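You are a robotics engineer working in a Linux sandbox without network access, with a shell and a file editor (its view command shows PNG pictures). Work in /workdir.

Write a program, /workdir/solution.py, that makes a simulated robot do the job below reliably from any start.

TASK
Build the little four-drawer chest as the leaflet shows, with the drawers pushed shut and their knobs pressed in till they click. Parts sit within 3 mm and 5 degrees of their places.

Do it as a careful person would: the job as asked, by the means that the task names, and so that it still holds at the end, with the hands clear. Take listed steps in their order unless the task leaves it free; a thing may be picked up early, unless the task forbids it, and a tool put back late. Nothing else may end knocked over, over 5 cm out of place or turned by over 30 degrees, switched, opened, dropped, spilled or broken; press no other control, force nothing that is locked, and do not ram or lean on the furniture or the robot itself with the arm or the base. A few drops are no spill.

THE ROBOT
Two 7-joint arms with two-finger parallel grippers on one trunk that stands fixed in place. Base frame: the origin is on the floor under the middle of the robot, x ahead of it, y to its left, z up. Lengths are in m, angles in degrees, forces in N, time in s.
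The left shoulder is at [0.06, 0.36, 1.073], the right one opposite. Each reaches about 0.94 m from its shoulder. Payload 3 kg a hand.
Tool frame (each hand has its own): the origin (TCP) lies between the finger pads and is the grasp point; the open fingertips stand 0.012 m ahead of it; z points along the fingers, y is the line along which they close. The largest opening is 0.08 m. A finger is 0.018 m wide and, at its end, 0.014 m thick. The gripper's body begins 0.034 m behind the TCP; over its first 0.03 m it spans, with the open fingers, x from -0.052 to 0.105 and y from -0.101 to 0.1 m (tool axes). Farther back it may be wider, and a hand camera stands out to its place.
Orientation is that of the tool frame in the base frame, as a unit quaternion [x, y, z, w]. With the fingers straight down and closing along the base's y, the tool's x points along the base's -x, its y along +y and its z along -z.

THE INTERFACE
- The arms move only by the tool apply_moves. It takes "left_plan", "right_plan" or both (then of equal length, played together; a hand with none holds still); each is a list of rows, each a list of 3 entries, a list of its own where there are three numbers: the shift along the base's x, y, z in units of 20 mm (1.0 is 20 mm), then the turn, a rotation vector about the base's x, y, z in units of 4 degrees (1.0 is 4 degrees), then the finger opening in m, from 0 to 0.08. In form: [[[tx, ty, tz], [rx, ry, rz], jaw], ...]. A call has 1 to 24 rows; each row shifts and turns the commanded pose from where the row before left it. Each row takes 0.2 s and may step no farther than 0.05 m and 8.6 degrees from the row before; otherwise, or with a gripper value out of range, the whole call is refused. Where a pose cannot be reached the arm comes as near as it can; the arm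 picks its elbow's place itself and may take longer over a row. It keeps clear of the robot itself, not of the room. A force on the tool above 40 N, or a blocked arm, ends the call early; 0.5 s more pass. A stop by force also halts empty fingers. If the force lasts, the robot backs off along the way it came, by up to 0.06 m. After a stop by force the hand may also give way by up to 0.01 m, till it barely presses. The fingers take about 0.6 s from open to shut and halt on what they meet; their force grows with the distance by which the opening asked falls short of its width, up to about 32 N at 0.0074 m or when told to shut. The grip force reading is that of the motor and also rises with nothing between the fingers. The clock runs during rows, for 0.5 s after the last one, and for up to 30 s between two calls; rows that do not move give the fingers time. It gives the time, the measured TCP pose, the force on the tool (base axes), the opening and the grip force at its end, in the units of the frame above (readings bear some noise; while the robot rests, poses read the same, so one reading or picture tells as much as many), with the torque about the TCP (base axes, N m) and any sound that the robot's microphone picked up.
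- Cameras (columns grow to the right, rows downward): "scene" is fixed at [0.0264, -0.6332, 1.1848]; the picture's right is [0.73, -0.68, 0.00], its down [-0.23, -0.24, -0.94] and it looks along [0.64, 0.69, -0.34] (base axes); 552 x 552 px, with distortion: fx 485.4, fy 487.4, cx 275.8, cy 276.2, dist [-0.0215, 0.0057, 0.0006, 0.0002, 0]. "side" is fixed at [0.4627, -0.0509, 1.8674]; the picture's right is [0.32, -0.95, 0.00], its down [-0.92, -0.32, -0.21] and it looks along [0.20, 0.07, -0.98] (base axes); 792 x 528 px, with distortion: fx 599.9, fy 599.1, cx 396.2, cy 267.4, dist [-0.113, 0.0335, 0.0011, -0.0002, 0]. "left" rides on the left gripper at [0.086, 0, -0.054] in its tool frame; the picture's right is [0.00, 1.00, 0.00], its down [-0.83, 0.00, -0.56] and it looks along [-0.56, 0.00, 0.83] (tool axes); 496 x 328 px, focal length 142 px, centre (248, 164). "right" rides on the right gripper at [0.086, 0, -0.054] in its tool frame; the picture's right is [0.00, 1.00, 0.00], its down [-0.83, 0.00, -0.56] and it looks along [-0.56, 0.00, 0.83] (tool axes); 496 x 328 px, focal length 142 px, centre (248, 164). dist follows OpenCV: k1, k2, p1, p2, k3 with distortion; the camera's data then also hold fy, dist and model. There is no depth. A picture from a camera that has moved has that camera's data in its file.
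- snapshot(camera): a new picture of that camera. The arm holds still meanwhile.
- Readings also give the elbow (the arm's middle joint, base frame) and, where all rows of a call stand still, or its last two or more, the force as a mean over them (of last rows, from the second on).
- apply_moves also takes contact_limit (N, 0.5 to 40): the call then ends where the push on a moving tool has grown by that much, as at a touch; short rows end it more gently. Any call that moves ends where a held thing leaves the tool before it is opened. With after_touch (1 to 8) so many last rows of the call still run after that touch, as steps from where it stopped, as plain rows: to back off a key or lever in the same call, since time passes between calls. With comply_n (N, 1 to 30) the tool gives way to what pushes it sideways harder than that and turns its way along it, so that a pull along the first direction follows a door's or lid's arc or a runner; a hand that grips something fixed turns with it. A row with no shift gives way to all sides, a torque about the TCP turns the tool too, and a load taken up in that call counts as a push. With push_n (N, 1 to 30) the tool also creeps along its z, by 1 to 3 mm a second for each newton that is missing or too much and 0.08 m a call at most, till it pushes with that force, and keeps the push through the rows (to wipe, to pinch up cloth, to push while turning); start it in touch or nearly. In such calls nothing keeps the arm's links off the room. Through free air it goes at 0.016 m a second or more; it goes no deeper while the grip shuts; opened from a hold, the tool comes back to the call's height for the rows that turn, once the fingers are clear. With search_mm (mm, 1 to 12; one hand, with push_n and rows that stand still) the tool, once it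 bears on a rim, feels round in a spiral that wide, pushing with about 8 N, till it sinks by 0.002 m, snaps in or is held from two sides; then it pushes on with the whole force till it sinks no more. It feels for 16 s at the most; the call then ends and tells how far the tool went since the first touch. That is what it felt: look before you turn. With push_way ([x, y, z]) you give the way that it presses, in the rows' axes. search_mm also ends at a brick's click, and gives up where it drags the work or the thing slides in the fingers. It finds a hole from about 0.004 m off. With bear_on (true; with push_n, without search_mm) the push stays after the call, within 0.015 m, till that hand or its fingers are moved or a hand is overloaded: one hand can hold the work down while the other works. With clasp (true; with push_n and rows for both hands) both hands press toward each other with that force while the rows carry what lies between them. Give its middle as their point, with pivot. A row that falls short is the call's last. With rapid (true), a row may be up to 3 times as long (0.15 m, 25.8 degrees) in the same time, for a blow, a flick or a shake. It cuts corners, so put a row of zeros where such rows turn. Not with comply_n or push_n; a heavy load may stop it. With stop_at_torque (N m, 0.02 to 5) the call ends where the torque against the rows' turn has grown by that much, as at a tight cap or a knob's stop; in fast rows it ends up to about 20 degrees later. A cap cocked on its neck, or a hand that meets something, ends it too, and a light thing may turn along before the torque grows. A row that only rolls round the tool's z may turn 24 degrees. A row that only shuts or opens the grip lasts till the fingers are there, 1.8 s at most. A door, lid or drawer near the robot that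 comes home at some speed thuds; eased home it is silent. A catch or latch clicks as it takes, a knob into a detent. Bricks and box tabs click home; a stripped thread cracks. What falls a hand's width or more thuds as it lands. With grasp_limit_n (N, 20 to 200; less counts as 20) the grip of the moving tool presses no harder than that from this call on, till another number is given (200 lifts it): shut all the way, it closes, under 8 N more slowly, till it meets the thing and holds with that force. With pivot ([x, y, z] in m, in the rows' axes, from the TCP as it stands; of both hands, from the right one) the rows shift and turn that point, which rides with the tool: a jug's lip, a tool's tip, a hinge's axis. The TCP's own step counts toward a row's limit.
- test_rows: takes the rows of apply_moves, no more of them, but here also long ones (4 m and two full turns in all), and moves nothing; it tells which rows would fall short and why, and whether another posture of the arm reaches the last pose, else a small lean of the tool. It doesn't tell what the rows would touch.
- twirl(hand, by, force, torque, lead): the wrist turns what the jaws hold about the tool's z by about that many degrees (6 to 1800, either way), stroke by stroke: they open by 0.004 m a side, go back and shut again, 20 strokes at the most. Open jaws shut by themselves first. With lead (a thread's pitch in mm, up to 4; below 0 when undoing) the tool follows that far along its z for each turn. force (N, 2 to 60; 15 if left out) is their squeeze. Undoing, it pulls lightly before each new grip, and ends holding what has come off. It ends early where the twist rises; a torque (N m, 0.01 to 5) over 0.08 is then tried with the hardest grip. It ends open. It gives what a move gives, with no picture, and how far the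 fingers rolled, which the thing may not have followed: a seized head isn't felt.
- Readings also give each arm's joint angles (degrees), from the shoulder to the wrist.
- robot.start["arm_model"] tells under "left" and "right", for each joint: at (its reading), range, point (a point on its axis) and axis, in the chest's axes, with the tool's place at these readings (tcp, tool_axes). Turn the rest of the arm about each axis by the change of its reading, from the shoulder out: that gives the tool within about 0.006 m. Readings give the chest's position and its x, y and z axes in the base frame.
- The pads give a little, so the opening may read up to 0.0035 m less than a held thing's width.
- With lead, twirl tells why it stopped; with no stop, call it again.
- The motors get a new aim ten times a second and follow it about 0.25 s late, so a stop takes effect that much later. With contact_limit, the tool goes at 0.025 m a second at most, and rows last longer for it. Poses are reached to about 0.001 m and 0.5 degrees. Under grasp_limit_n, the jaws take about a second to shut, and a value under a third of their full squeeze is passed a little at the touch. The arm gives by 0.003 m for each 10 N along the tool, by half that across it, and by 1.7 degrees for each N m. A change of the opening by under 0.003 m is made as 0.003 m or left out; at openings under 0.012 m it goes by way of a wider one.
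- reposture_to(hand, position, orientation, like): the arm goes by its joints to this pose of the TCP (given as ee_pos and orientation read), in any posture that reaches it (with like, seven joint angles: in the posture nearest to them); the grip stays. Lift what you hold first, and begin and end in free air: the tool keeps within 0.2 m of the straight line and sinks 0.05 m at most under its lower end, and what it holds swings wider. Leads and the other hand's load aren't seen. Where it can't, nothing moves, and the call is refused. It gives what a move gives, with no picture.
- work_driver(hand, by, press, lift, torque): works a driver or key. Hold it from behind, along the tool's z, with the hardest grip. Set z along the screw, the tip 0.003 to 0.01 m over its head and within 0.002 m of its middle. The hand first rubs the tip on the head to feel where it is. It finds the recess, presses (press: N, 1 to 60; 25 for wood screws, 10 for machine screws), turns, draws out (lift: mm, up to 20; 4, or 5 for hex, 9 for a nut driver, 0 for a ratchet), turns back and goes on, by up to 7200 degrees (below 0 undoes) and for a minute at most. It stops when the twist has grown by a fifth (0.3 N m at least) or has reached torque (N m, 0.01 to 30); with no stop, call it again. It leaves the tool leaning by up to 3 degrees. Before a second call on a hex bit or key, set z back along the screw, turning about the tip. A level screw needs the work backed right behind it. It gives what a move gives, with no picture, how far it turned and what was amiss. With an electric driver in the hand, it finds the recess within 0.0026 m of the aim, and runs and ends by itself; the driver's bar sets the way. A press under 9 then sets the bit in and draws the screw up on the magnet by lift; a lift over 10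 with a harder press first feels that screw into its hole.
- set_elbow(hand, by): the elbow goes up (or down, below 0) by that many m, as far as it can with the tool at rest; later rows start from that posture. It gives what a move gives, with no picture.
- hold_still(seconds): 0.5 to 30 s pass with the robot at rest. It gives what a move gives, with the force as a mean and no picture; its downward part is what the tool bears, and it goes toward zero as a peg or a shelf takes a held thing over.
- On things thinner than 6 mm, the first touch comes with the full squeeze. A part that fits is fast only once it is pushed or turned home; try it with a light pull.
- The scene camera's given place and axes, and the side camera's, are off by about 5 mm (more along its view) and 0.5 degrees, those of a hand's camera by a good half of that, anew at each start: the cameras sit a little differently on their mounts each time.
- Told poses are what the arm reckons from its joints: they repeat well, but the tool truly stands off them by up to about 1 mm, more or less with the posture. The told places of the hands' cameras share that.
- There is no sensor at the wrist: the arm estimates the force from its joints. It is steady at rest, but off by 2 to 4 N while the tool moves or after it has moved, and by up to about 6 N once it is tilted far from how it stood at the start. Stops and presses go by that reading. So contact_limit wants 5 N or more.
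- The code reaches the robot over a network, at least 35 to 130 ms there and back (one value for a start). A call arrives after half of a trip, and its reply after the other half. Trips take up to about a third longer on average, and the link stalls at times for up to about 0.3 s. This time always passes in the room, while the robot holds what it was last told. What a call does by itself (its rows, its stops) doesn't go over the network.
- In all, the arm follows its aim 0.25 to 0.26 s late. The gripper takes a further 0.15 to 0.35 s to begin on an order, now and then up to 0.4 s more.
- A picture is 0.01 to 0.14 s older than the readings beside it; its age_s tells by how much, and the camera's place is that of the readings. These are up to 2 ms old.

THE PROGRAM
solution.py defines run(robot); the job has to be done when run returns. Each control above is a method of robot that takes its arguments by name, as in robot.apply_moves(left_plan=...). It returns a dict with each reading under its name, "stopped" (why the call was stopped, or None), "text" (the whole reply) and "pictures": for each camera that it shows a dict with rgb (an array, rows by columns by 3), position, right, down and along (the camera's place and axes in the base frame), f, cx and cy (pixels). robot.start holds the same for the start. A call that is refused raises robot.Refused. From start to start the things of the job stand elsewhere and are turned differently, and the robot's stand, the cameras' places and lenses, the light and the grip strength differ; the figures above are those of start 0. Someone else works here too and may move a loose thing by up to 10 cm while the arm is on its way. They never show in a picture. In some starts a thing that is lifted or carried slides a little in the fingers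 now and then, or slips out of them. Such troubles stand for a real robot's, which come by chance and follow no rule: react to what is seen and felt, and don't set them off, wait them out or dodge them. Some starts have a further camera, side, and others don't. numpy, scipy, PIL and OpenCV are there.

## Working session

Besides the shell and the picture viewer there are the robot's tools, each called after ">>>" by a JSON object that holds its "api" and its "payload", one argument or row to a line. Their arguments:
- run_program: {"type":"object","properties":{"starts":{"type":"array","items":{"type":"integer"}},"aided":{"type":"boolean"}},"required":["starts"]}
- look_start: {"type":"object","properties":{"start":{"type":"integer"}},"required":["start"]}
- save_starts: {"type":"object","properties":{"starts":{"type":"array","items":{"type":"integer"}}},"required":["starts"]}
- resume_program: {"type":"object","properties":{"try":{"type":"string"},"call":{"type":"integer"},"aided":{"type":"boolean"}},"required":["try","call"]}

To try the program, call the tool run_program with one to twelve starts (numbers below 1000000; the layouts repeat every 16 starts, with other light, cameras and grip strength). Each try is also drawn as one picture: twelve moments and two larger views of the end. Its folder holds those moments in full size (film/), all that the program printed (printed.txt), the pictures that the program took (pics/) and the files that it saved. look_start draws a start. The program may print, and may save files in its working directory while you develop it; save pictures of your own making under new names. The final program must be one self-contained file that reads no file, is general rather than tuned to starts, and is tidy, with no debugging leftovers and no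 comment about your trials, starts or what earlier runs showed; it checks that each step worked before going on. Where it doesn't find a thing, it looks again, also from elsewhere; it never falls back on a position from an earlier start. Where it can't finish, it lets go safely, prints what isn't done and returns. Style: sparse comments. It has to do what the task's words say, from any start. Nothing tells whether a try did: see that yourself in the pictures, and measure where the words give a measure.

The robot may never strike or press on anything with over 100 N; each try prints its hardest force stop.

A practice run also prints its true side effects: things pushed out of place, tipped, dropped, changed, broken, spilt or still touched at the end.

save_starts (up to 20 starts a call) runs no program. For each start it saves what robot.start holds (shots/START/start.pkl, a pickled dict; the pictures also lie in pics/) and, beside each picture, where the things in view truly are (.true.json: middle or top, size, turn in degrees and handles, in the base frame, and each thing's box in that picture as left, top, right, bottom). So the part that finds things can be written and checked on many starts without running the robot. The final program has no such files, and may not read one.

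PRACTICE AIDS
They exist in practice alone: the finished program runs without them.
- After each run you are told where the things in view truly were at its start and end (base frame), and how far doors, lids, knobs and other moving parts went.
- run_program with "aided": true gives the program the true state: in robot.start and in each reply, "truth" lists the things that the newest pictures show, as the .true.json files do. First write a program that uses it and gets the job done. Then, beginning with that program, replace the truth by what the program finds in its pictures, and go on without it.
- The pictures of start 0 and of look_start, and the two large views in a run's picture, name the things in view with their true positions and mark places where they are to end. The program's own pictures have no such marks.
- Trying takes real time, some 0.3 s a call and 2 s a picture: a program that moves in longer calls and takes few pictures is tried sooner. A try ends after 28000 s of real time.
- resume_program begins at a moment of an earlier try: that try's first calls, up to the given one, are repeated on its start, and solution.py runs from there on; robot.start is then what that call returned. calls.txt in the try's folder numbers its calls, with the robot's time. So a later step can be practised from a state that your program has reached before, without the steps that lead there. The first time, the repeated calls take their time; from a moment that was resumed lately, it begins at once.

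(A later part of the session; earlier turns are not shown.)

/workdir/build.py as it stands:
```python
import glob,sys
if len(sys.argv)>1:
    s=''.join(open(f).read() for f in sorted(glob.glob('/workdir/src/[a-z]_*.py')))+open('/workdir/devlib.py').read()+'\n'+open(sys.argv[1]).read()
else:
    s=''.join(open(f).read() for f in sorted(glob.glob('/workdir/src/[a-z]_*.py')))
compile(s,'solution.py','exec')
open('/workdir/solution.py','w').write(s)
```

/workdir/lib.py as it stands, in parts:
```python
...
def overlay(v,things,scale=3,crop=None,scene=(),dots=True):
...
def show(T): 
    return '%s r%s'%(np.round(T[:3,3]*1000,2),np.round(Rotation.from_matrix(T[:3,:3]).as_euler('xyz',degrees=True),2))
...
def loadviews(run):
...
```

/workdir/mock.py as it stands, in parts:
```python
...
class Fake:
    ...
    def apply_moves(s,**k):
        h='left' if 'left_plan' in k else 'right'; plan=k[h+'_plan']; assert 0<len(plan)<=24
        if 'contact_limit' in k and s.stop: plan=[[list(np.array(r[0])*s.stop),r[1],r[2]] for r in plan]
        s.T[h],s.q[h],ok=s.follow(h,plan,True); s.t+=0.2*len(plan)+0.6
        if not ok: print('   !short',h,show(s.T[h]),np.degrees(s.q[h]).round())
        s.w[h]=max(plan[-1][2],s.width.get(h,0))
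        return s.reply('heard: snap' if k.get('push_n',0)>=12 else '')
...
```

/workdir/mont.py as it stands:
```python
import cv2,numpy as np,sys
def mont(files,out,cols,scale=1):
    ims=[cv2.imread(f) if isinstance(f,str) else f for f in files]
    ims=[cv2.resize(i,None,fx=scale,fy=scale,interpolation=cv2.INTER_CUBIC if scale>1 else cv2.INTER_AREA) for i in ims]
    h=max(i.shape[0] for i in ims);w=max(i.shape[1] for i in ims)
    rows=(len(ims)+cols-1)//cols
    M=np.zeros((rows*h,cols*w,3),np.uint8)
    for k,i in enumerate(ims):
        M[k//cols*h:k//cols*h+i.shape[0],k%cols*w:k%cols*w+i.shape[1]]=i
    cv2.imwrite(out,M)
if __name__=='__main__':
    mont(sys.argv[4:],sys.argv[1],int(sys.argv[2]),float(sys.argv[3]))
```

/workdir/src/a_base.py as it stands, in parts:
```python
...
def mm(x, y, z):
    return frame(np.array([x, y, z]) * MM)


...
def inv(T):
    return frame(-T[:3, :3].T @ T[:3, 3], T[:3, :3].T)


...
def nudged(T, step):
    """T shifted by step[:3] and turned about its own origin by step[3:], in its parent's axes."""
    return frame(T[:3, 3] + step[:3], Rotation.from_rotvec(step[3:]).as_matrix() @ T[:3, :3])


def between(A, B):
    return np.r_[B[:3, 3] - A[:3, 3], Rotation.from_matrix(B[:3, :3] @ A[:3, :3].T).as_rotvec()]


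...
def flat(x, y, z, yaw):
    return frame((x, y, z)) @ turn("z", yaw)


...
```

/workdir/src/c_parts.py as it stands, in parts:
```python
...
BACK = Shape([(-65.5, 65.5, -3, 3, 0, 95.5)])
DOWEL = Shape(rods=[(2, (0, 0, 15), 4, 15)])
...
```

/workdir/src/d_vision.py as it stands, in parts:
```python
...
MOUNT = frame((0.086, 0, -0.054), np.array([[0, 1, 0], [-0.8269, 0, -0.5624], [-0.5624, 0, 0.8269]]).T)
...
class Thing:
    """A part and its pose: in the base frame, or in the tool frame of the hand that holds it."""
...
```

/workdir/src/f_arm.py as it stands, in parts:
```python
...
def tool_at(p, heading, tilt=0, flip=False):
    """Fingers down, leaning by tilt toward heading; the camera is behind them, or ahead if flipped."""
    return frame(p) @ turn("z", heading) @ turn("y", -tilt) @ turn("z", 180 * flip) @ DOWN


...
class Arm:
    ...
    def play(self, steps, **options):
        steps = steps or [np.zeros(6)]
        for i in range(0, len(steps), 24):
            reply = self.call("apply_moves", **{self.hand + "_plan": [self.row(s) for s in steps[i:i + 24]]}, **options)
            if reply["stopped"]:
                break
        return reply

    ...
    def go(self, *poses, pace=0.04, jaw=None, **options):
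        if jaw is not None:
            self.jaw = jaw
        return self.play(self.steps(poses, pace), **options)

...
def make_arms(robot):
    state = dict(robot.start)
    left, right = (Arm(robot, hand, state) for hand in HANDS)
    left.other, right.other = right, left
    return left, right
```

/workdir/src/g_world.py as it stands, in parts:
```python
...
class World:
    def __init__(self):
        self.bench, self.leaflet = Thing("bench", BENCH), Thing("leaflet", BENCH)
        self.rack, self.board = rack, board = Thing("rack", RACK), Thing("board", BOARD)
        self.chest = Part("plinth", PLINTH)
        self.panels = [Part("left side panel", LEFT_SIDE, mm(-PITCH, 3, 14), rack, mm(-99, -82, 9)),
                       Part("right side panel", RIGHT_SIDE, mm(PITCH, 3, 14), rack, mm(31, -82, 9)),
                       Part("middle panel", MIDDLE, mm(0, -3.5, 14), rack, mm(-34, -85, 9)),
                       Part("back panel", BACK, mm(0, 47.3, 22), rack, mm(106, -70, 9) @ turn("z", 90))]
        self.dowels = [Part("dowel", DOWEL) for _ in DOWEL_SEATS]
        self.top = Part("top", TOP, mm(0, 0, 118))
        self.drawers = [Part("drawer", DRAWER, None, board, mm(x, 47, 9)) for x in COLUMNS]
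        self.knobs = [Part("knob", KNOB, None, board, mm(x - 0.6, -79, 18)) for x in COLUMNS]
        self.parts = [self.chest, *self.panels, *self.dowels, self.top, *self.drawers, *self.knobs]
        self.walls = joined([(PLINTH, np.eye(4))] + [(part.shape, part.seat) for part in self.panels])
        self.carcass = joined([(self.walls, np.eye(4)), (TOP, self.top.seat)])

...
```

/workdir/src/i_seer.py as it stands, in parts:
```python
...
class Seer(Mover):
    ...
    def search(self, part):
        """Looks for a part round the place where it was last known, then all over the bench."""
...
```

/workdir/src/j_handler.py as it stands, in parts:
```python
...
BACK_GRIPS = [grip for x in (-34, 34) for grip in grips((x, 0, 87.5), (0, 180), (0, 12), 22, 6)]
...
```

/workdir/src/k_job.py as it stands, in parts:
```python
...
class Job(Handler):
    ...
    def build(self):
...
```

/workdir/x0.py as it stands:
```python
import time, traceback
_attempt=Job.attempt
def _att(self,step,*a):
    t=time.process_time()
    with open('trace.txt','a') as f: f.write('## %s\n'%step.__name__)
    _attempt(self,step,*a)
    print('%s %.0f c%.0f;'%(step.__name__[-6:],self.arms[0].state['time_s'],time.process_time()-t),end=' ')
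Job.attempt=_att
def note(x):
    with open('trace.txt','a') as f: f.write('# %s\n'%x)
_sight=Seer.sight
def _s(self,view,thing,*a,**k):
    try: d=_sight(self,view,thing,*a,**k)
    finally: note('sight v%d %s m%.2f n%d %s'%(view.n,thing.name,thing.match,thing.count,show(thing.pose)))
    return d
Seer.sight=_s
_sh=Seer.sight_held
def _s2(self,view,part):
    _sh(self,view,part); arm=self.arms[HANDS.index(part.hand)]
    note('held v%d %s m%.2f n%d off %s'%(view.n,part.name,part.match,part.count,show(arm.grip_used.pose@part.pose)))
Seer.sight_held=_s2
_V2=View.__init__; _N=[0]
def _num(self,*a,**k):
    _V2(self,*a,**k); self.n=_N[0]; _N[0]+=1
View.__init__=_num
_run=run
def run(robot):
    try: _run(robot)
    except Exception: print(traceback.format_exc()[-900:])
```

View /workdir/runs/021_start0/film.png

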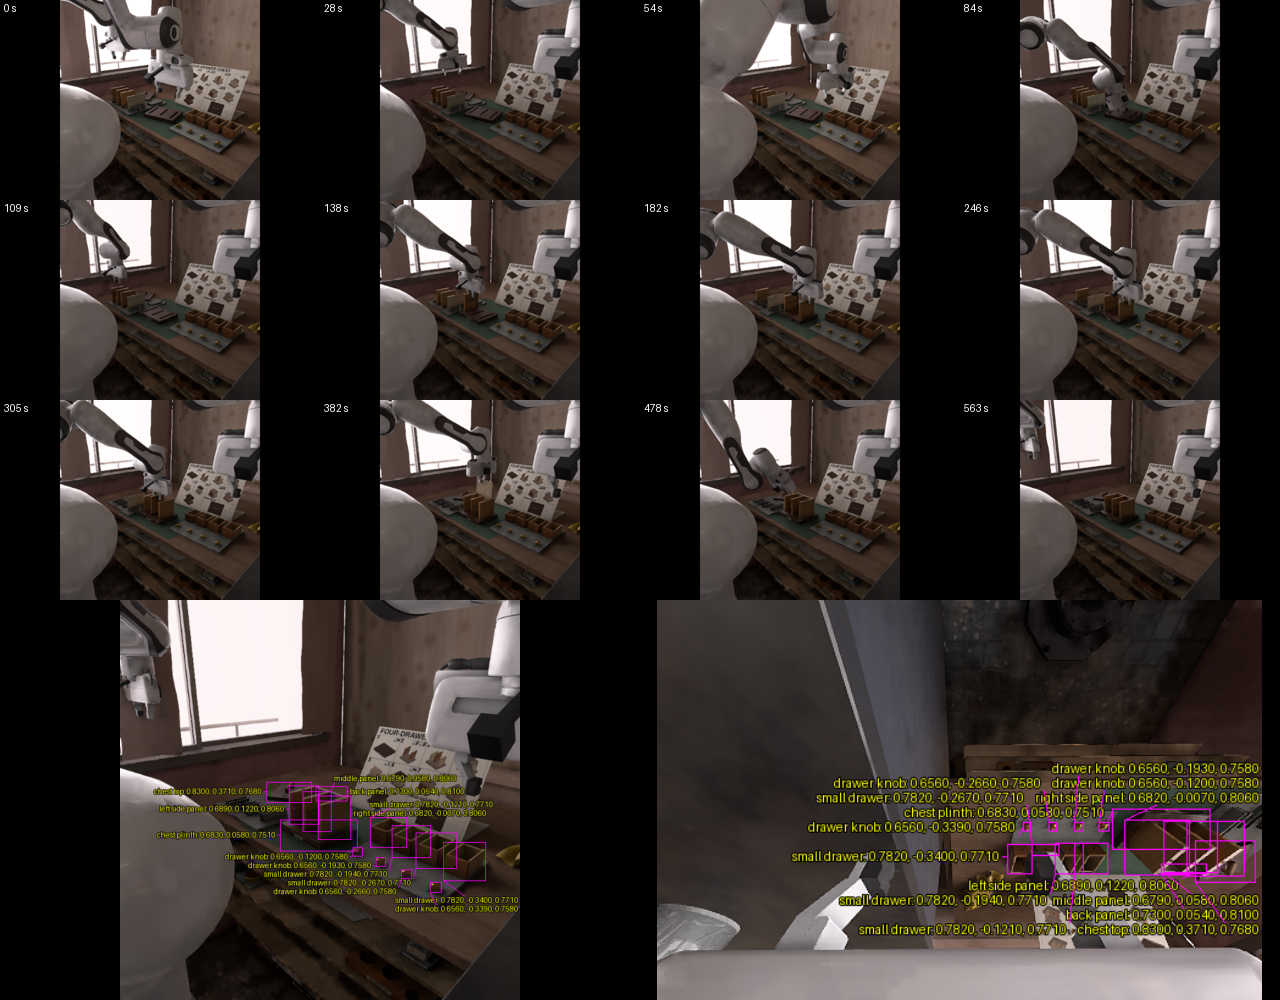

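```bash
cd /workdir; cat > tv.py <<'E'
"""compact trace: tv.py run t0 t1 [all]"""
import sys,re,glob
d=sorted(glob.glob('runs/%s*'%sys.argv[1]))[0]; t0,t1=float(sys.argv[2]),float(sys.argv[3]); t=0; full=len(sys.argv)>4
L=open(d+'/trace.txt').read().split('\n'); 
def sq(l):
    l=re.sub(r'\s+',' ',l).replace('[ ','[').replace(' ]',']').replace("'",'').replace('apply ','').replace('contact_limit','cl')
    l=re.sub(r', push_way: \[.*?\]','',l); l=re.sub(r'stopped in row (\d+) \(\w+ hand\): the force on the tool changed.*',r'TOUCH\1',l)
    l=re.sub(r'(\d)\.([ \]])',r'\1\2',l).replace('w0.0','w').replace('r[0 0 ','r[').replace('r[-0 0 ','r[').replace(' side panel','').replace(' panel','')
    return l[:230]
for i,l in enumerate(L):
    if not l: continue
    if l[0]!='#': t=float(l.split()[0])
    if t0<=t<=t1:
        nxt=L[i+1] if i+1<len(L) else ''
        plain=l[0]!='#' and '{' not in l and re.search(r'w0\.\d+ *$',l)
        if full or not plain or '{' in nxt: print(sq(l))
E
python3 tv.py 021 216 570
```

```text
# held v31 right m0.89 n232 off [-0.2 -5.8 -4.7] r[0.1 0.2 0.1]
# sight v31 plinth m0.83 n785 [677.5 64.2 739.5] r[-92.4]
226.9 l n2 [684 -3.5 858.3] r[-179.9 -0.1 177.5] F[1.5 -0.4 0] w122 
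228.0 l n3 {cl: 6} [684 -3.2 855.1] r[-179.9 -0.1 177.5] F[2.6 -0.4 -1.6] w122 TOUCH3
245.6 l n2 {push_n: 10, search_mm: 3} [683.4 -6.9 847.7] r[179.9 -0.1 177.9] F[2.5 1.4 6.3] w122 the left tool went since the first touch: [-0.0005, -0.0033, -0.0005]
246.7 l n3 {push_n: 10} [683.3 -7 847.7] r[-180 -0.2 177.9] F[0.1 2.2 9.1] w122 
# held v32 right m0.97 n217 off [-0.3 -5.7 -4.1] r[0.2 0.3 -0.1]
# held v33 right m1.06 n231 off [-0.5 -5.5 -4.2] r[0.3 0.4 -0.2]
# sight v33 plinth m0.77 n768 [676.2 59.6 739.7] r[-92.3]
# held v34 right m0.92 n231 off [-0.5 -5.9 -4.1] r[0.1 0.4 -0.1]
# sight v34 plinth m0.77 n780 [676.2 59.7 739.7] r[-92.3]
# held v35 right m0.91 n231 off [-0.5 -5.9 -4.2] r[0 0.4 -0]
# sight v35 plinth m0.78 n780 [676.2 59.9 739.8] r[-92.3]
# held v36 right m0.90 n231 off [-0.5 -5.9 -4.2] r[-0 0.4 -0]
# sight v36 plinth m0.79 n780 [676.1 59.6 739.7] r[-92.5]
272.5 l n2 [682.3 -8.2 858.2] r[-179.7 0 177.5] F[1.8 -0.3 -1.7] w122 
273.9 l n3 {cl: 6} [681.7 -7.2 847.7] r[-179.7 -0.1 177.5] F[1.3 1 -0.1] w122 TOUCH3
275.0 l n3 {push_n: 10} [682.2 -7.7 847.6] r[-179.7 0 177.5] F[-2 1.4 9] w122 
# held v37 right m1.02 n221 off [-0.5 -5.7 -4.1] r[0.2 0.4 0]
## fit_panel
# sight v38 middle m0.92 n276 [633.4 358.5 748.1] r[-92.3]
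# sight v39 middle m0.94 n235 [633.6 358.4 748] r[-92.3]
287.6 l n2 [633.6 358.6 873.4] r[179.8 -0.1 177.9] F[1 0.1 -3.1] w320 
289.7 l n8 {cl: 6} [633.5 358.9 838.6] r[179.9 -0.1 177.9] F[0.3 -0.7 -1.3] w320 
# held v40 middle m0.94 n227 off [-0.1 -1.5 0.1] r[-0.5 0.1 -0.1]
# sight v40 plinth m0.81 n1162 [676.1 59.3 739.8] r[-92.4]
# held v41 middle m0.91 n223 off [-0.1 -1.6 0.3] r[-0.1 0.1 -0.1]
# sight v41 plinth m0.83 n1180 [675.9 59.4 739.9] r[-92.4]
# held v42 middle m0.90 n223 off [-0.1 -1 0.5] r[0.5 0.1 -0]
# sight v42 plinth m0.83 n1189 [675.8 59.4 739.9] r[-92.5]
# held v43 middle m0.91 n217 off [-0.2 -0.9 0.4] r[0.5 0.2 -0]
# sight v43 plinth m0.80 n1182 [676.1 59.3 739.7] r[-92.3]
328.9 l n2 [675.6 59.3 853.8] r[-179.8 -0.7 178.1] F[1.8 -0.5 -1.2] w122 
329.9 l n3 {cl: 6} [675.3 59.2 851] r[-179.6 -0.7 178.1] F[1.4 0 -0.7] w122 TOUCH2
332.9 l n2 {push_n: 10, search_mm: 3} [674.6 60 843.2] r[-179.9 -0.1 177.7] F[1.8 -0.9 -0.1] w122 the left tool went since the first touch: [-0.0006, 0.0008, -0.0079] | stopped in row 2 (left hand): it sank and bears again, or is 
334.1 l n3 {push_n: 10} [674.6 59.8 843.2] r[-179.9 -0.1 177.7] F[-2.6 0.4 11.1] w122 
# held v44 middle m0.90 n214 off [-0.3 -0.6 0.4] r[0.7 0.2 -0.1]
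## fit_panel
# sight v45 back m0.91 n214 [644.9 217.9 748.4] r[-2.1]
# sight v46 back m0.92 n214 [647.4 217.9 748.1] r[-2.5]
# sight v47 back m0.95 n216 [649.7 217.8 747.9] r[-2.3]
# sight v48 back m0.77 n216 [649.6 217.5 747.8] r[-2.6]
347.8 l n2 [615.5 219.8 865.1] r[179.8 0.2 177.1] F[1.5 -1 1] w221 
349.5 l n6 {cl: 6} [614.8 218.7 834.7] r[179.8 0.2 177.2] F[2.2 0.4 -1.6] w221 
# held v49 back m0.98 n152 off [-2.4 0 1] r[0.1 -2.6 -0]
# sight v49 plinth m0.98 n684 [676.9 59.2 739.7] r[-92.2]
# held v50 back m0.99 n152 off [-4 0 2.6] r[0.2 -2.8 -0.1]
# sight v50 plinth m0.97 n663 [676.7 59.4 739.6] r[-92.2]
# held v51 back m1.00 n154 off [-5.3 0.1 3.4] r[0.2 -2.6 -0.1]
# sight v51 plinth m0.96 n662 [676.8 59.2 740] r[-92.1]
# held v52 back m1.07 n154 off [-6.8 0 3.5] r[0.1 -2 -0.1]
# sight v52 plinth m0.93 n663 [676.9 59.4 739.7] r[-92.2]
382.4 l n2 [725.2 81.9 944.4] r[-179.9 -2 87.9] F[1.9 1.1 -0.6] w061 
387.3 l n21 {cl: 6} [724.8 81.4 850.6] r[-179.9 -1.7 87.6] F[1.4 -0.8 -2.1] w061 TOUCH21
404.4 l n2 {push_n: 10, search_mm: 3} [726.9 85.2 847.5] r[-179.4 -0.9 87.6] F[-1.1 -4 6.3] w061 the left tool went since the first touch: [0.0013, 0.0023, -0.0018]
405.6 l n3 {push_n: 10} [727.9 84.7 847.3] r[-179.4 -1 88] F[-0.9 -2.4 9.3] w061 
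# held v53 back m1.05 n72 off [-6.9 0 3.9] r[0.1 -1.9 -0.2]
## fit_dowel
# sight v54 dowel m0.94 n62 [643.1 185.3 748.5] r[0 -0 -1.1]
# sight v55 dowel m0.95 n66 [643.3 185.7 748.5] r[-1.1]
418.3 l n2 [643.5 185.5 800.5] r[179.8 -0 88.7] F[1.3 -1.3 -1.7] w250 
419.7 l n4 {cl: 6} [642.9 186.4 782] r[-179.7 -0.2 88.7] F[1.7 1.3 -1.4] w250 
# held v56 dowel m0.57 n57 off [0.1 5.8 -8.7] r[11.6 0.1 0]
# sight v56 plinth m0.88 n1065 [678 60 739.7] r[-92]
# held v57 dowel m0.70 n69 off [0.2 16.4 5.1] r[-5.8 0.1 -0]
# sight v57 plinth m0.83 n1255 [678 60.2 739.6] r[-92.1]
# held v58 dowel m0.72 n54 off [0 28.9 17.5] r[-21 -0.1 -0]
# sight v58 plinth m0.87 n1019 [677.9 60.5 739.9] r[-92]
# held v59 dowel m0.64 n24 off [-0 28.5 6.9] r[-33.4 -0.2 0]
# sight v59 plinth m0.66 n931 [681.3 59.5 739.6] r[-93.1]
452.2 l n2 [646.9 128.5 873.2] r[-179.9 -33.2 -3.1] F[1.1 0.4 2.3] w070 stopped in row 2 (left hand): the force on the tool passed its limit at 42 N (the readings are from after the stop); the commanded pose is now the measured on
456.0 l n2 [648.1 127 873.1] r[179.9 -34.1 -3.1] F[2.4 0.5 2.5] w070 stopped in row 2 (left hand): the force on the tool passed its limit at 42 N (the readings are from after the stop); the commanded pose is now the measured one
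457.9 l n2 [647.9 128 872.4] r[-179.9 -34.1 -3] F[3.9 0 26] w070 
458.9 l n4 {cl: 6} [648.8 127.1 873] r[179.9 -34.3 -2.9] F[-1.2 0.1 5.6] w070 TOUCH2
475.6 l n2 {push_n: 10, search_mm: 3} [649.8 127.5 873.1] r[179.8 -34.3 -2.6] F[-2 -1 5.2] w070 the left tool went since the first touch: [0.0011, 0.0004, -0.0001]
476.7 l n3 {push_n: 10} [650 127.1 873] r[179.8 -34.4 -2.6] F[-3.1 -0.3 9.5] w070 
# held v60 dowel m0.66 n24 off [0 15.3 -6.7] r[-36.5 -0.1 0]
# held v61 dowel m0.56 n18 off [0.1 1.1 -19] r[-43.4 -0.1 0]
# sight v61 plinth m0.85 n921 [682.4 59.3 739.4] r[-92.9]
# held v62 dowel m0.50 n24 off [0.1 -5.8 -28.6] r[-37.7 -0 0]
# sight v62 plinth m0.87 n950 [682.5 59.6 739.3] r[-92.8]
# held v63 dowel m0.74 n18 off [0.1 -19.9 -37.5] r[-46.7 -0.1 0]
# sight v63 plinth m0.80 n945 [682.4 59.8 739.6] r[-93]
# held v64 dowel m0.59 n19 off [0 -19.8 -37.6] r[-46.6 -0.1 0]
# sight v64 plinth m0.93 n855 [682.3 59.7 739.4] r[-93]
496.5 l n2 [648.8 128.4 922.4] r[-179.7 -47.1 -2.8] F[0.9 1.3 -1.4] w070 
497.9 l n4 {cl: 6} [648.7 128.5 903.1] r[-179.8 -47.1 -2.7] F[1.7 0.4 -1.3] w070 
499.0 l n3 {push_n: 10} [648.6 128.5 890] r[-179.7 -47.2 -2.8] F[2.4 0.8 -1.4] w070 
# held v65 dowel m1.08 n24 off [0.1 -20.3 -37.4] r[-46.3 -0.1 0]
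# held v66 dowel m0.50 n24 off [0 -25.5 -43.1] r[-41 -0.1 0]
# sight v66 plinth m0.91 n851 [682.3 60.2 739.6] r[-93]
# held v67 dowel m0.68 n16 off [0 -30.6 -44.2] r[-44.2 -0.1 0]
# sight v67 plinth m0.90 n830 [682.2 59.9 739.5] r[-92.9]
# held v68 dowel m0.50 n24 off [0 -31.8 -46.9] r[-41.6 -0.1 0]
# sight v68 plinth m0.90 n819 [682.1 59.9 739.6] r[-92.9]
# held v69 dowel m0.90 n11 off [0 -37 -46.5] r[-46.3 -0.1 0]
# sight v69 plinth m0.83 n819 [682.4 59.9 739.3] r[-92.8]
524.0 l n2 [654 128.7 941.1] r[180 -46.1 -2.8] F[0.4 1.6 -2] w070 
525.4 l n4 {cl: 6} [653.7 128.2 921.3] r[180 -46.1 -2.8] F[2.5 0.6 -1.1] w070 
526.5 l n3 {push_n: 10} [654.1 128.4 909.2] r[179.9 -46.1 -2.9] F[3.1 1.7 -0.4] w070 
# held v70 dowel m1.08 n24 off [0 -37.3 -46.3] r[-46.1 -0.1 0]
# held v71 dowel m1.00 n13 off [0 -32.6 -44.1] r[-43.9 -0.1 0]
535.4 l n2 [645.5 155.8 843] r[178.1 -42.5 90.6] F[2.2 1.1 3.4] w070 stopped in row 2 (left hand): the force on the tool passed its limit at 47 N (the readings are from after the stop); the commanded pose is now the measured one
537.2 l n2 [645.3 157 842.9] r[179.3 -42.5 89.7] F[3.1 6.3 35.6] w070 
538.1 l n3 {cl: 5} [646.3 156.8 842.8] r[179.2 -42.3 89.9] F[2.6 -0.7 3.3] w070 stopped in row 2 (left hand): the force on the tool passed its limit at 48 N (the readings are from after the stop); the commanded pose is now the mea
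539.2 l n1 [646.3 156.7 842.7] r[179.1 -42.2 89.8] F[1.5 -0.3 5.6] w243 heard: thud
# sight v72 dowel m0.83 n22 [649.4 183 748.5] r[-11.1]
# sight v73 dowel m0.76 n62 [649.3 181.7 748.6] r[-11.1]
# sight v74 dowel m0.48 n57 [649.3 181.7 748.6] r[-11.1]
```

```bash
cd /workdir; cat lib.py
```

```text
import glob,pickle,json
exec(''.join(open(f).read() for f in sorted(glob.glob('/workdir/src/[a-z]_*.py'))))
from mont import mont
def overlay(v,things,scale=3,crop=None,scene=(),dots=True):
    im=np.clip(255*(v.rgb[:,:,::-1]/255.)**0.75,0,255).astype(np.uint8)
    im=cv2.resize(im,None,fx=scale,fy=scale,interpolation=cv2.INTER_CUBIC)
    allp=[]
    for t in things:
        if t.pose is None: continue
        P,px,n,l,_=v.edges(t,list(things)+list(scene),crowd=0)
        allp.append(px)
        if dots:
            for p in px: cv2.circle(im,tuple(np.round(((p+0.5)*scale-0.5)*16).astype(int)),12,(255,255,0),-1,cv2.LINE_AA,4)
    if crop=='auto':
        a=np.vstack(allp); crop=(max(0,a[:,0].min()-8),a[:,0].max()+8,max(0,a[:,1].min()-8),a[:,1].max()+8) if len(a) else None
    if crop: im=im[int(crop[2]*scale):int(crop[3]*scale),int(crop[0]*scale):int(crop[1]*scale)]
    return np.ascontiguousarray(im[::-1,::-1])
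def truth_things(truth):
    out=[]
    for t in [t for t in truth if 'foot_top_z' in t]:
        x,y,z=t['centre']; T=flat(x,y,t['foot_top_z'][0],t['yaw']); n=t['name']
        m={'chest plinth':(PLINTH,mm(0,0,0)),'left side panel':(LEFT_SIDE,mm(-3,0,0)),'right side panel':(RIGHT_SIDE,mm(3,0,0)),'middle panel':(MIDDLE,mm(0,0,0)),'back panel':(BACK,mm(0,0,0)),'dowel':(DOWEL,mm(0,0,0)),'chest top':(TOP,mm(0,0,0)),'small drawer':(DRAWER,mm(0,0,0)),'drawer knob':(KNOB,mm(0,0,10))}
        if n in m: out.append(Thing(n,m[n][0],T@m[n][1]))
    return out
def show(T): 
    return '%s r%s'%(np.round(T[:3,3]*1000,2),np.round(Rotation.from_matrix(T[:3,:3]).as_euler('xyz',degrees=True),2))
def loadlog(f):
    log=pickle.load(open(f,'rb')); eyes={h:Eye(h) for h in HANDS}
    views=[View(p,eyes[h],r[h+'_gripper_width']) for h,r,p,t in log]
    return log,eyes,views
np.set_printoptions(suppress=True,linewidth=160)
def loadfit(run):
    log,eyes,views=loadlog(run+'/log.pkl')
    th=truth_things(max([l[3] for l in log],key=len))
    E,Ps=pickle.load(open(run+'/fit.pkl','rb'))
    for h in eyes: eyes[h].pose=E[h]
    for t,P in zip(th,Ps): t.pose=P
    return views,th
def fuse(pairs,ax,val,ur,vr,res=0.1,grid=5,dmax=0.2,scene=(),gamma=0.7):
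    """pairs (view,thing); plane axis ax = val (mm) in the part's frame"""
    us=np.arange(ur[0],ur[1],res);vs=np.arange(vr[1],vr[0],-res)
    a,b=[i for i in range(3) if i!=ax]
    P=np.zeros((len(vs),len(us),3));P[...,a]=us[None];P[...,b]=vs[:,None];P[...,ax]=val
    S=np.zeros((len(vs),len(us),3));W=np.zeros((len(vs),len(us),1))+1e-9
    for v,t in pairs:
        T=v.placed(t); X=move(T,P*MM); d=X.mean((0,1))-v.camera[:3,3]; D=np.linalg.norm(d)
        if D>dmax: continue
        c=abs(T[:3,ax]@d/D)
        Xs=X[::5,::5]; m=v.sees(Xs.reshape(-1,3),scene).reshape(Xs.shape[:2])
        m=cv2.resize(m.astype(np.float32),X.shape[1::-1])[...,None]*(c/D**2)**3
        im=v.sample(v.project(X)); S+=im*m; W+=m
    im=np.clip(255*(np.clip(S/W,0,255)/255)**gamma,0,255).astype(np.uint8)[...,::-1].copy()
    for g in np.arange(np.ceil(ur[0]/grid),ur[1]/grid)*grid:
        x=int(round((g-ur[0])/res)); cv2.putText(im,str(int(g)),(x-8,12),0,0.35,(0,255,255))
        for h in np.arange(np.ceil(vr[0]/grid),vr[1]/grid)*grid: cv2.circle(im,(x,int(round((vr[1]-h)/res))),1,(255,255,0),-1)
    for h in np.arange(np.ceil(vr[0]/grid),vr[1]/grid)*grid: cv2.putText(im,str(int(h)),(0,int(round((vr[1]-h)/res))+4),0,0.35,(0,255,255))
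    return im
def loadpic(f,eye,jaw=0.08):
    d=json.load(open(f[:-4]+'.json')); d['rgb']=cv2.imread(f)[:,:,::-1]
    return View(d,eye,jaw)
def loadviews(run):
    out=[];eyes={h:Eye(h) for h in HANDS}
    with open(run+'/views.pkl','rb') as f:
        while 1:
            try: h,d,jaw,o,E=pickle.load(f)
            except EOFError: break
            out.append(View(d,eyes[h],jaw,o)); out[-1].then=E
    return out,eyes
```

```bash
cd /workdir; cat > w1.py <<'E'
from lib import *
V,eyes=loadviews('runs/021_start0')
for h in eyes: eyes[h].pose=[v for v in V if v.eye.hand==h][-1].then
for h in eyes: print(h,show(inv(MOUNT)@eyes[h].pose))
ims=[]
d=Thing('d',DOWEL,inv(tool_at((0,0,0.033),0)),'left')
ims.append(overlay(V[56],[d],6,(200,296,110,190)))
ims.append(overlay(V[55],[],6,(200,296,110,190)))
b=Thing('b',BACK,flat(0.641,0.218,0.749,-2))
ims.append(overlay(V[46],[b],3,(152,344,40,200)))
b=Thing('b',BACK,inv(BACK_GRIPS[0].pose)@mm(-8,0,1),'left')
ims.append(overlay(V[49],[b],3,(152,344,40,200)))
cv2.imwrite('/tmp/a.png',np.vstack([np.hstack(ims[:2]),np.hstack(ims[2:])]))
E
python3 w1.py
```

```text
left [ 0.14  0.65 -2.07] r[-0.06 -0.06 -0.17]
right [-0.08 -1.32 -1.23] r[0. 0. 0.]
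```

View /tmp/a.png

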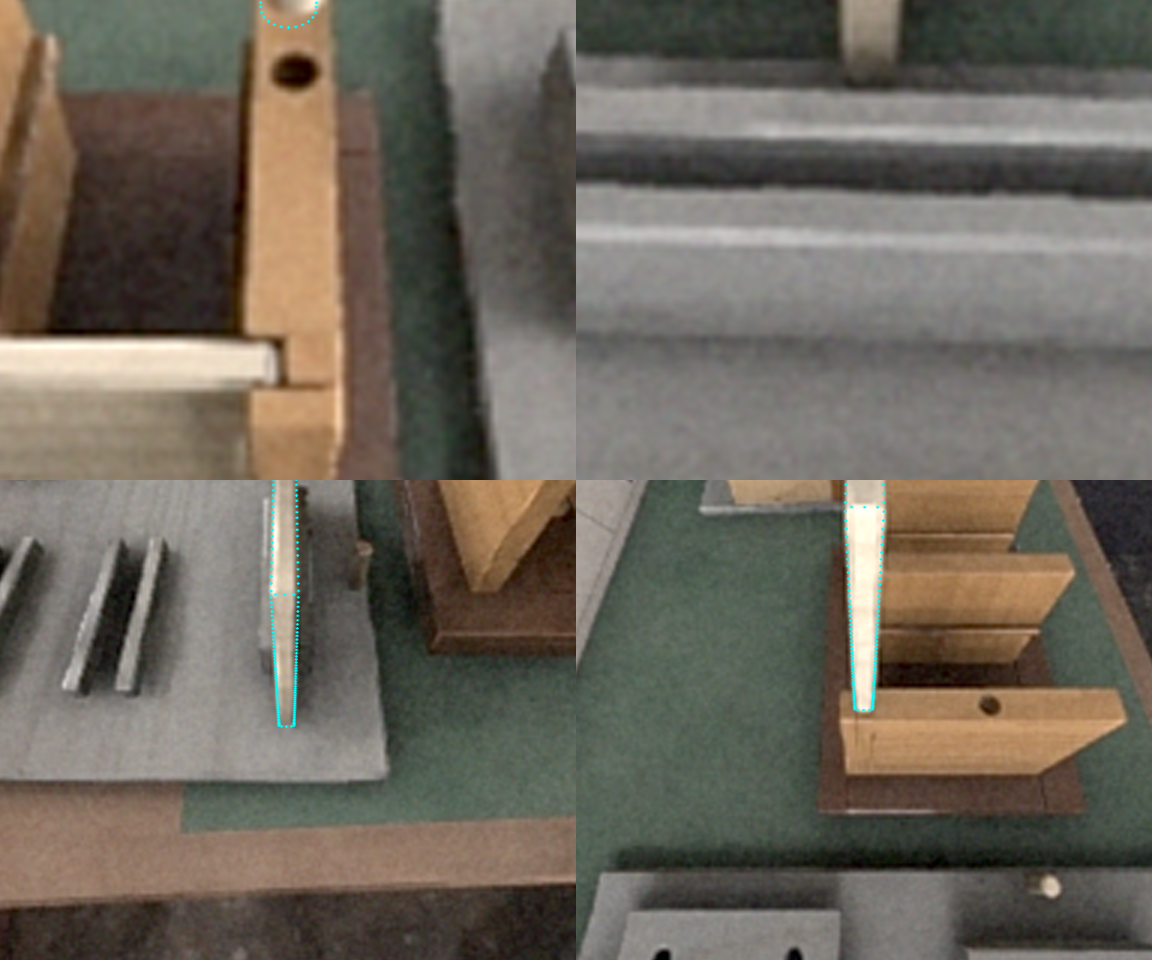

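```bash
cd /workdir; cat > x1.py <<'E'
def run(robot):
    L,R=make_arms(robot); a=L
    T=tool_at((0.68,0.12,0.95),0); a.go(T); cmd=T.copy()
    cmd=T
    out=open('out.txt','w')
    def step(steps):
        nonlocal cmd
        for s in steps: cmd=nudged(cmd,s)
        a.play(list(steps))
        e=between(cmd,a.pose); return np.r_[e[:3]*1e3,np.degrees(e[3:])]
    for ax,d in ((1,0.3e-3),(0,0.3e-3),(5,np.radians(0.1))):
        for sg in (1,-1,-1,1):
            r=[step([np.eye(6)[ax]*d*sg]) for _ in range(5)]
            print(ax,sg,' '.join('%.2f'%x[ax] for x in r),'|',np.round(r[-1],1),file=out)
    rng=np.random.default_rng(1)
    for amp,dec,n in ((0,0,0),(2,0.7,10),(1,0.8,12),(1,0.5,6)):
        res=[]
        for k in range(6):
            step([np.r_[rng.normal(0,0.004,3),rng.normal(0,0.01,3)],np.zeros(6)])
            v=np.r_[1e-3,1e-3,1e-3,0.01,0.01,0.01]*amp
            pos=[0*v]+[v*(-dec)**i for i in range(n)]+[0*v]
            res.append(step(np.diff(pos,axis=0)))
        print(amp,dec,n,'mean',np.round(np.mean(res,0),2),'sd',np.round(np.std(res,0),2),file=out)
    for k in range(4):
        step([np.r_[rng.normal(0,0.003,2),0.03,rng.normal(0,0.01,3)],np.zeros(6)])
        print('down',[list(np.round(step([np.r_[0,0,-0.005,0,0,0]])[[0,1,3,4,5]],1).tolist()) for _ in range(4)],file=out)
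    out.close()
E
python3 build.py x1.py
```

```text
(no output)
```

>>> {"api": "run_program", "payload": {
  "starts": [0],
  "aided": true
}}

```text
start 0: the program ran to its end; ended at 137 s after 129 calls; force stops 0; side effects: none; picture: runs/022_start0/film.png
truly, at the start (base frame, m): chest plinth middle [0.708, 0.043, 0.751], turned 106.0 degrees; left side panel middle [0.637, 0.421, 0.801], turned -92.0 degrees; right side panel middle [0.632, 0.297, 0.801], turned -92.0 degrees; middle panel middle [0.632, 0.359, 0.801], turned -92.0 degrees; back panel middle [0.641, 0.218, 0.797], turned -2.0 degrees; dowel middle [0.738, 0.23, 0.764], turned -51.0 degrees; dowel middle [0.643, 0.185, 0.764], turned 33.0 degrees; chest top middle [0.83, 0.371, 0.768], turned 32.0 degrees; small drawer middle [0.782, -0.121, 0.771], turned -90.0 degrees; small drawer middle [0.782, -0.194, 0.771], turned -90.0 degrees; small drawer middle [0.782, -0.267, 0.771], turned -90.0 degrees; small drawer middle [0.782, -0.34, 0.771], turned -90.0 degrees; drawer knob middle [0.656, -0.12, 0.758], turned -90.0 degrees; drawer knob middle [0.656, -0.193, 0.758], turned -90.0 degrees; drawer knob middle [0.656, -0.266, 0.758], turned -90.0 degrees; drawer knob middle [0.656, -0.339, 0.758], turned -90.0 degrees
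truly, at the end (base frame, m): chest plinth middle [0.708, 0.043, 0.751], turned 106.0 degrees; left side panel middle [0.637, 0.421, 0.801], turned -92.0 degrees; right side panel middle [0.632, 0.297, 0.801], turned -92.0 degrees; middle panel middle [0.632, 0.359, 0.801], turned -92.0 degrees; back panel middle [0.641, 0.218, 0.797], turned -2.0 degrees; dowel middle [0.738, 0.23, 0.764], turned -51.0 degrees; dowel middle [0.643, 0.185, 0.764], turned 33.0 degrees; chest top middle [0.83, 0.371, 0.768], turned 32.0 degrees; small drawer middle [0.782, -0.121, 0.771], turned -90.0 degrees; small drawer middle [0.782, -0.194, 0.771], turned -90.0 degrees; small drawer middle [0.782, -0.267, 0.771], turned -90.0 degrees; small drawer middle [0.782, -0.34, 0.771], turned -90.0 degrees; drawer knob middle [0.656, -0.12, 0.758], turned -90.0 degrees; drawer knob middle [0.656, -0.193, 0.758], turned -90.0 degrees; drawer knob middle [0.656, -0.266, 0.758], turned -90.0 degrees; drawer knob middle [0.656, -0.339, 0.758], turned -90.0 degrees
```

```bash
cd /workdir; cat runs/022*/out.txt
```

```text
1 1 -0.20 -0.50 0.60 0.20 -0.10 | [-0.2 -0.1  0.2  0.   0.   0. ]
1 -1 0.20 0.50 0.80 -0.50 -0.20 | [-0.1 -0.2  0.1  0.   0.   0. ]
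1 -1 0.10 0.40 0.70 -0.10 0.20 | [-0.1  0.2  0.2  0.   0.   0. ]
1 1 -0.10 -0.40 0.50 0.20 -0.10 | [-0.1 -0.1 -0.1  0.   0.   0. ]
0 1 -0.40 -0.70 0.30 0.10 -0.20 | [-0.2 -0.1  0.1  0.   0.   0. ]
0 -1 0.10 0.40 0.10 -0.30 0.00 | [0. 0. 0. 0. 0. 0.]
0 -1 0.30 0.60 0.30 -0.30 -0.00 | [-0.  -0.2  0.2  0.   0.   0. ]
0 1 -0.30 -0.60 -0.40 -0.10 -0.30 | [-0.3  0.   0.1  0.   0.   0. ]
5 1 -0.10 -0.20 -0.30 0.06 -0.04 | [-0.3  0.   0.1  0.   0.  -0. ]
5 -1 0.06 0.16 0.26 -0.10 -0.00 | [-0.3  0.   0.   0.   0.  -0. ]
5 -1 0.10 0.20 0.30 -0.06 0.04 | [-0.3  0.   0.   0.   0.   0. ]
5 1 -0.06 -0.16 -0.26 0.10 0.00 | [-0.3  0.   0.   0.   0.   0. ]
0 0 0 mean [-0.06  0.2   0.08 -0.08 -0.02 -0.02] sd [0.24 0.26 0.25 0.17 0.07 0.12]
2 0.7 10 mean [ 0.22  0.2   0.51 -0.02 -0.04  0.03] sd [0.08 0.34 0.28 0.07 0.13 0.1 ]
1 0.8 12 mean [0.34 0.42 0.5  0.09 0.07 0.05] sd [0.29 0.19 0.31 0.03 0.2  0.09]
1 0.5 6 mean [-0.1   0.04  0.17  0.16  0.19  0.14] sd [0.14 0.28 0.2  0.11 0.13 0.08]
down [[-0.1, -0.1, 0.3, 0.2, -0.0], [0.1, -0.2, 0.4, 0.2, -0.0], [0.1, -0.3, 0.2, 0.1, -0.0], [0.2, -0.2, 0.2, 0.1, -0.0]]
down [[-0.2, 0.1, 0.3, 0.3, 0.0], [-0.2, 0.0, 0.3, 0.3, 0.0], [-0.1, 0.0, 0.3, 0.3, 0.0], [0.0, -0.3, 0.3, 0.3, 0.0]]
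down [[-0.0, 0.1, 0.3, 0.3, 0.2], [0.1, 0.1, 0.3, 0.3, 0.2], [-0.1, 0.3, 0.3, 0.3, 0.2], [0.1, 0.1, 0.3, 0.3, 0.2]]
down [[-0.3, -0.3, 0.1, 0.3, 0.2], [-0.2, -0.3, 0.1, 0.3, 0.2], [-0.9, 0.4, 0.1, 0.3, 0.2], [-0.0, -0.1, 0.1, 0.3, 0.2]]
```

```bash
cd /workdir
cat > w1.py <<'E'
from lib import *
V,eyes=loadviews('runs/021_start0')
for h in eyes: eyes[h].pose=[v for v in V if v.eye.hand==h][-1].then
ims=[]
d=Thing('d',DOWEL,inv(tool_at((0,0,0.033),0)),'left')
for n,dots in ((56,True),(56,False),(57,False),(62,False)): ims.append(overlay(V[n],[d],5,(220,276,165,265),dots=dots))
cv2.imwrite('/tmp/a.png',np.hstack(ims))
E
python3 w1.py
```

```text
(no output)
```

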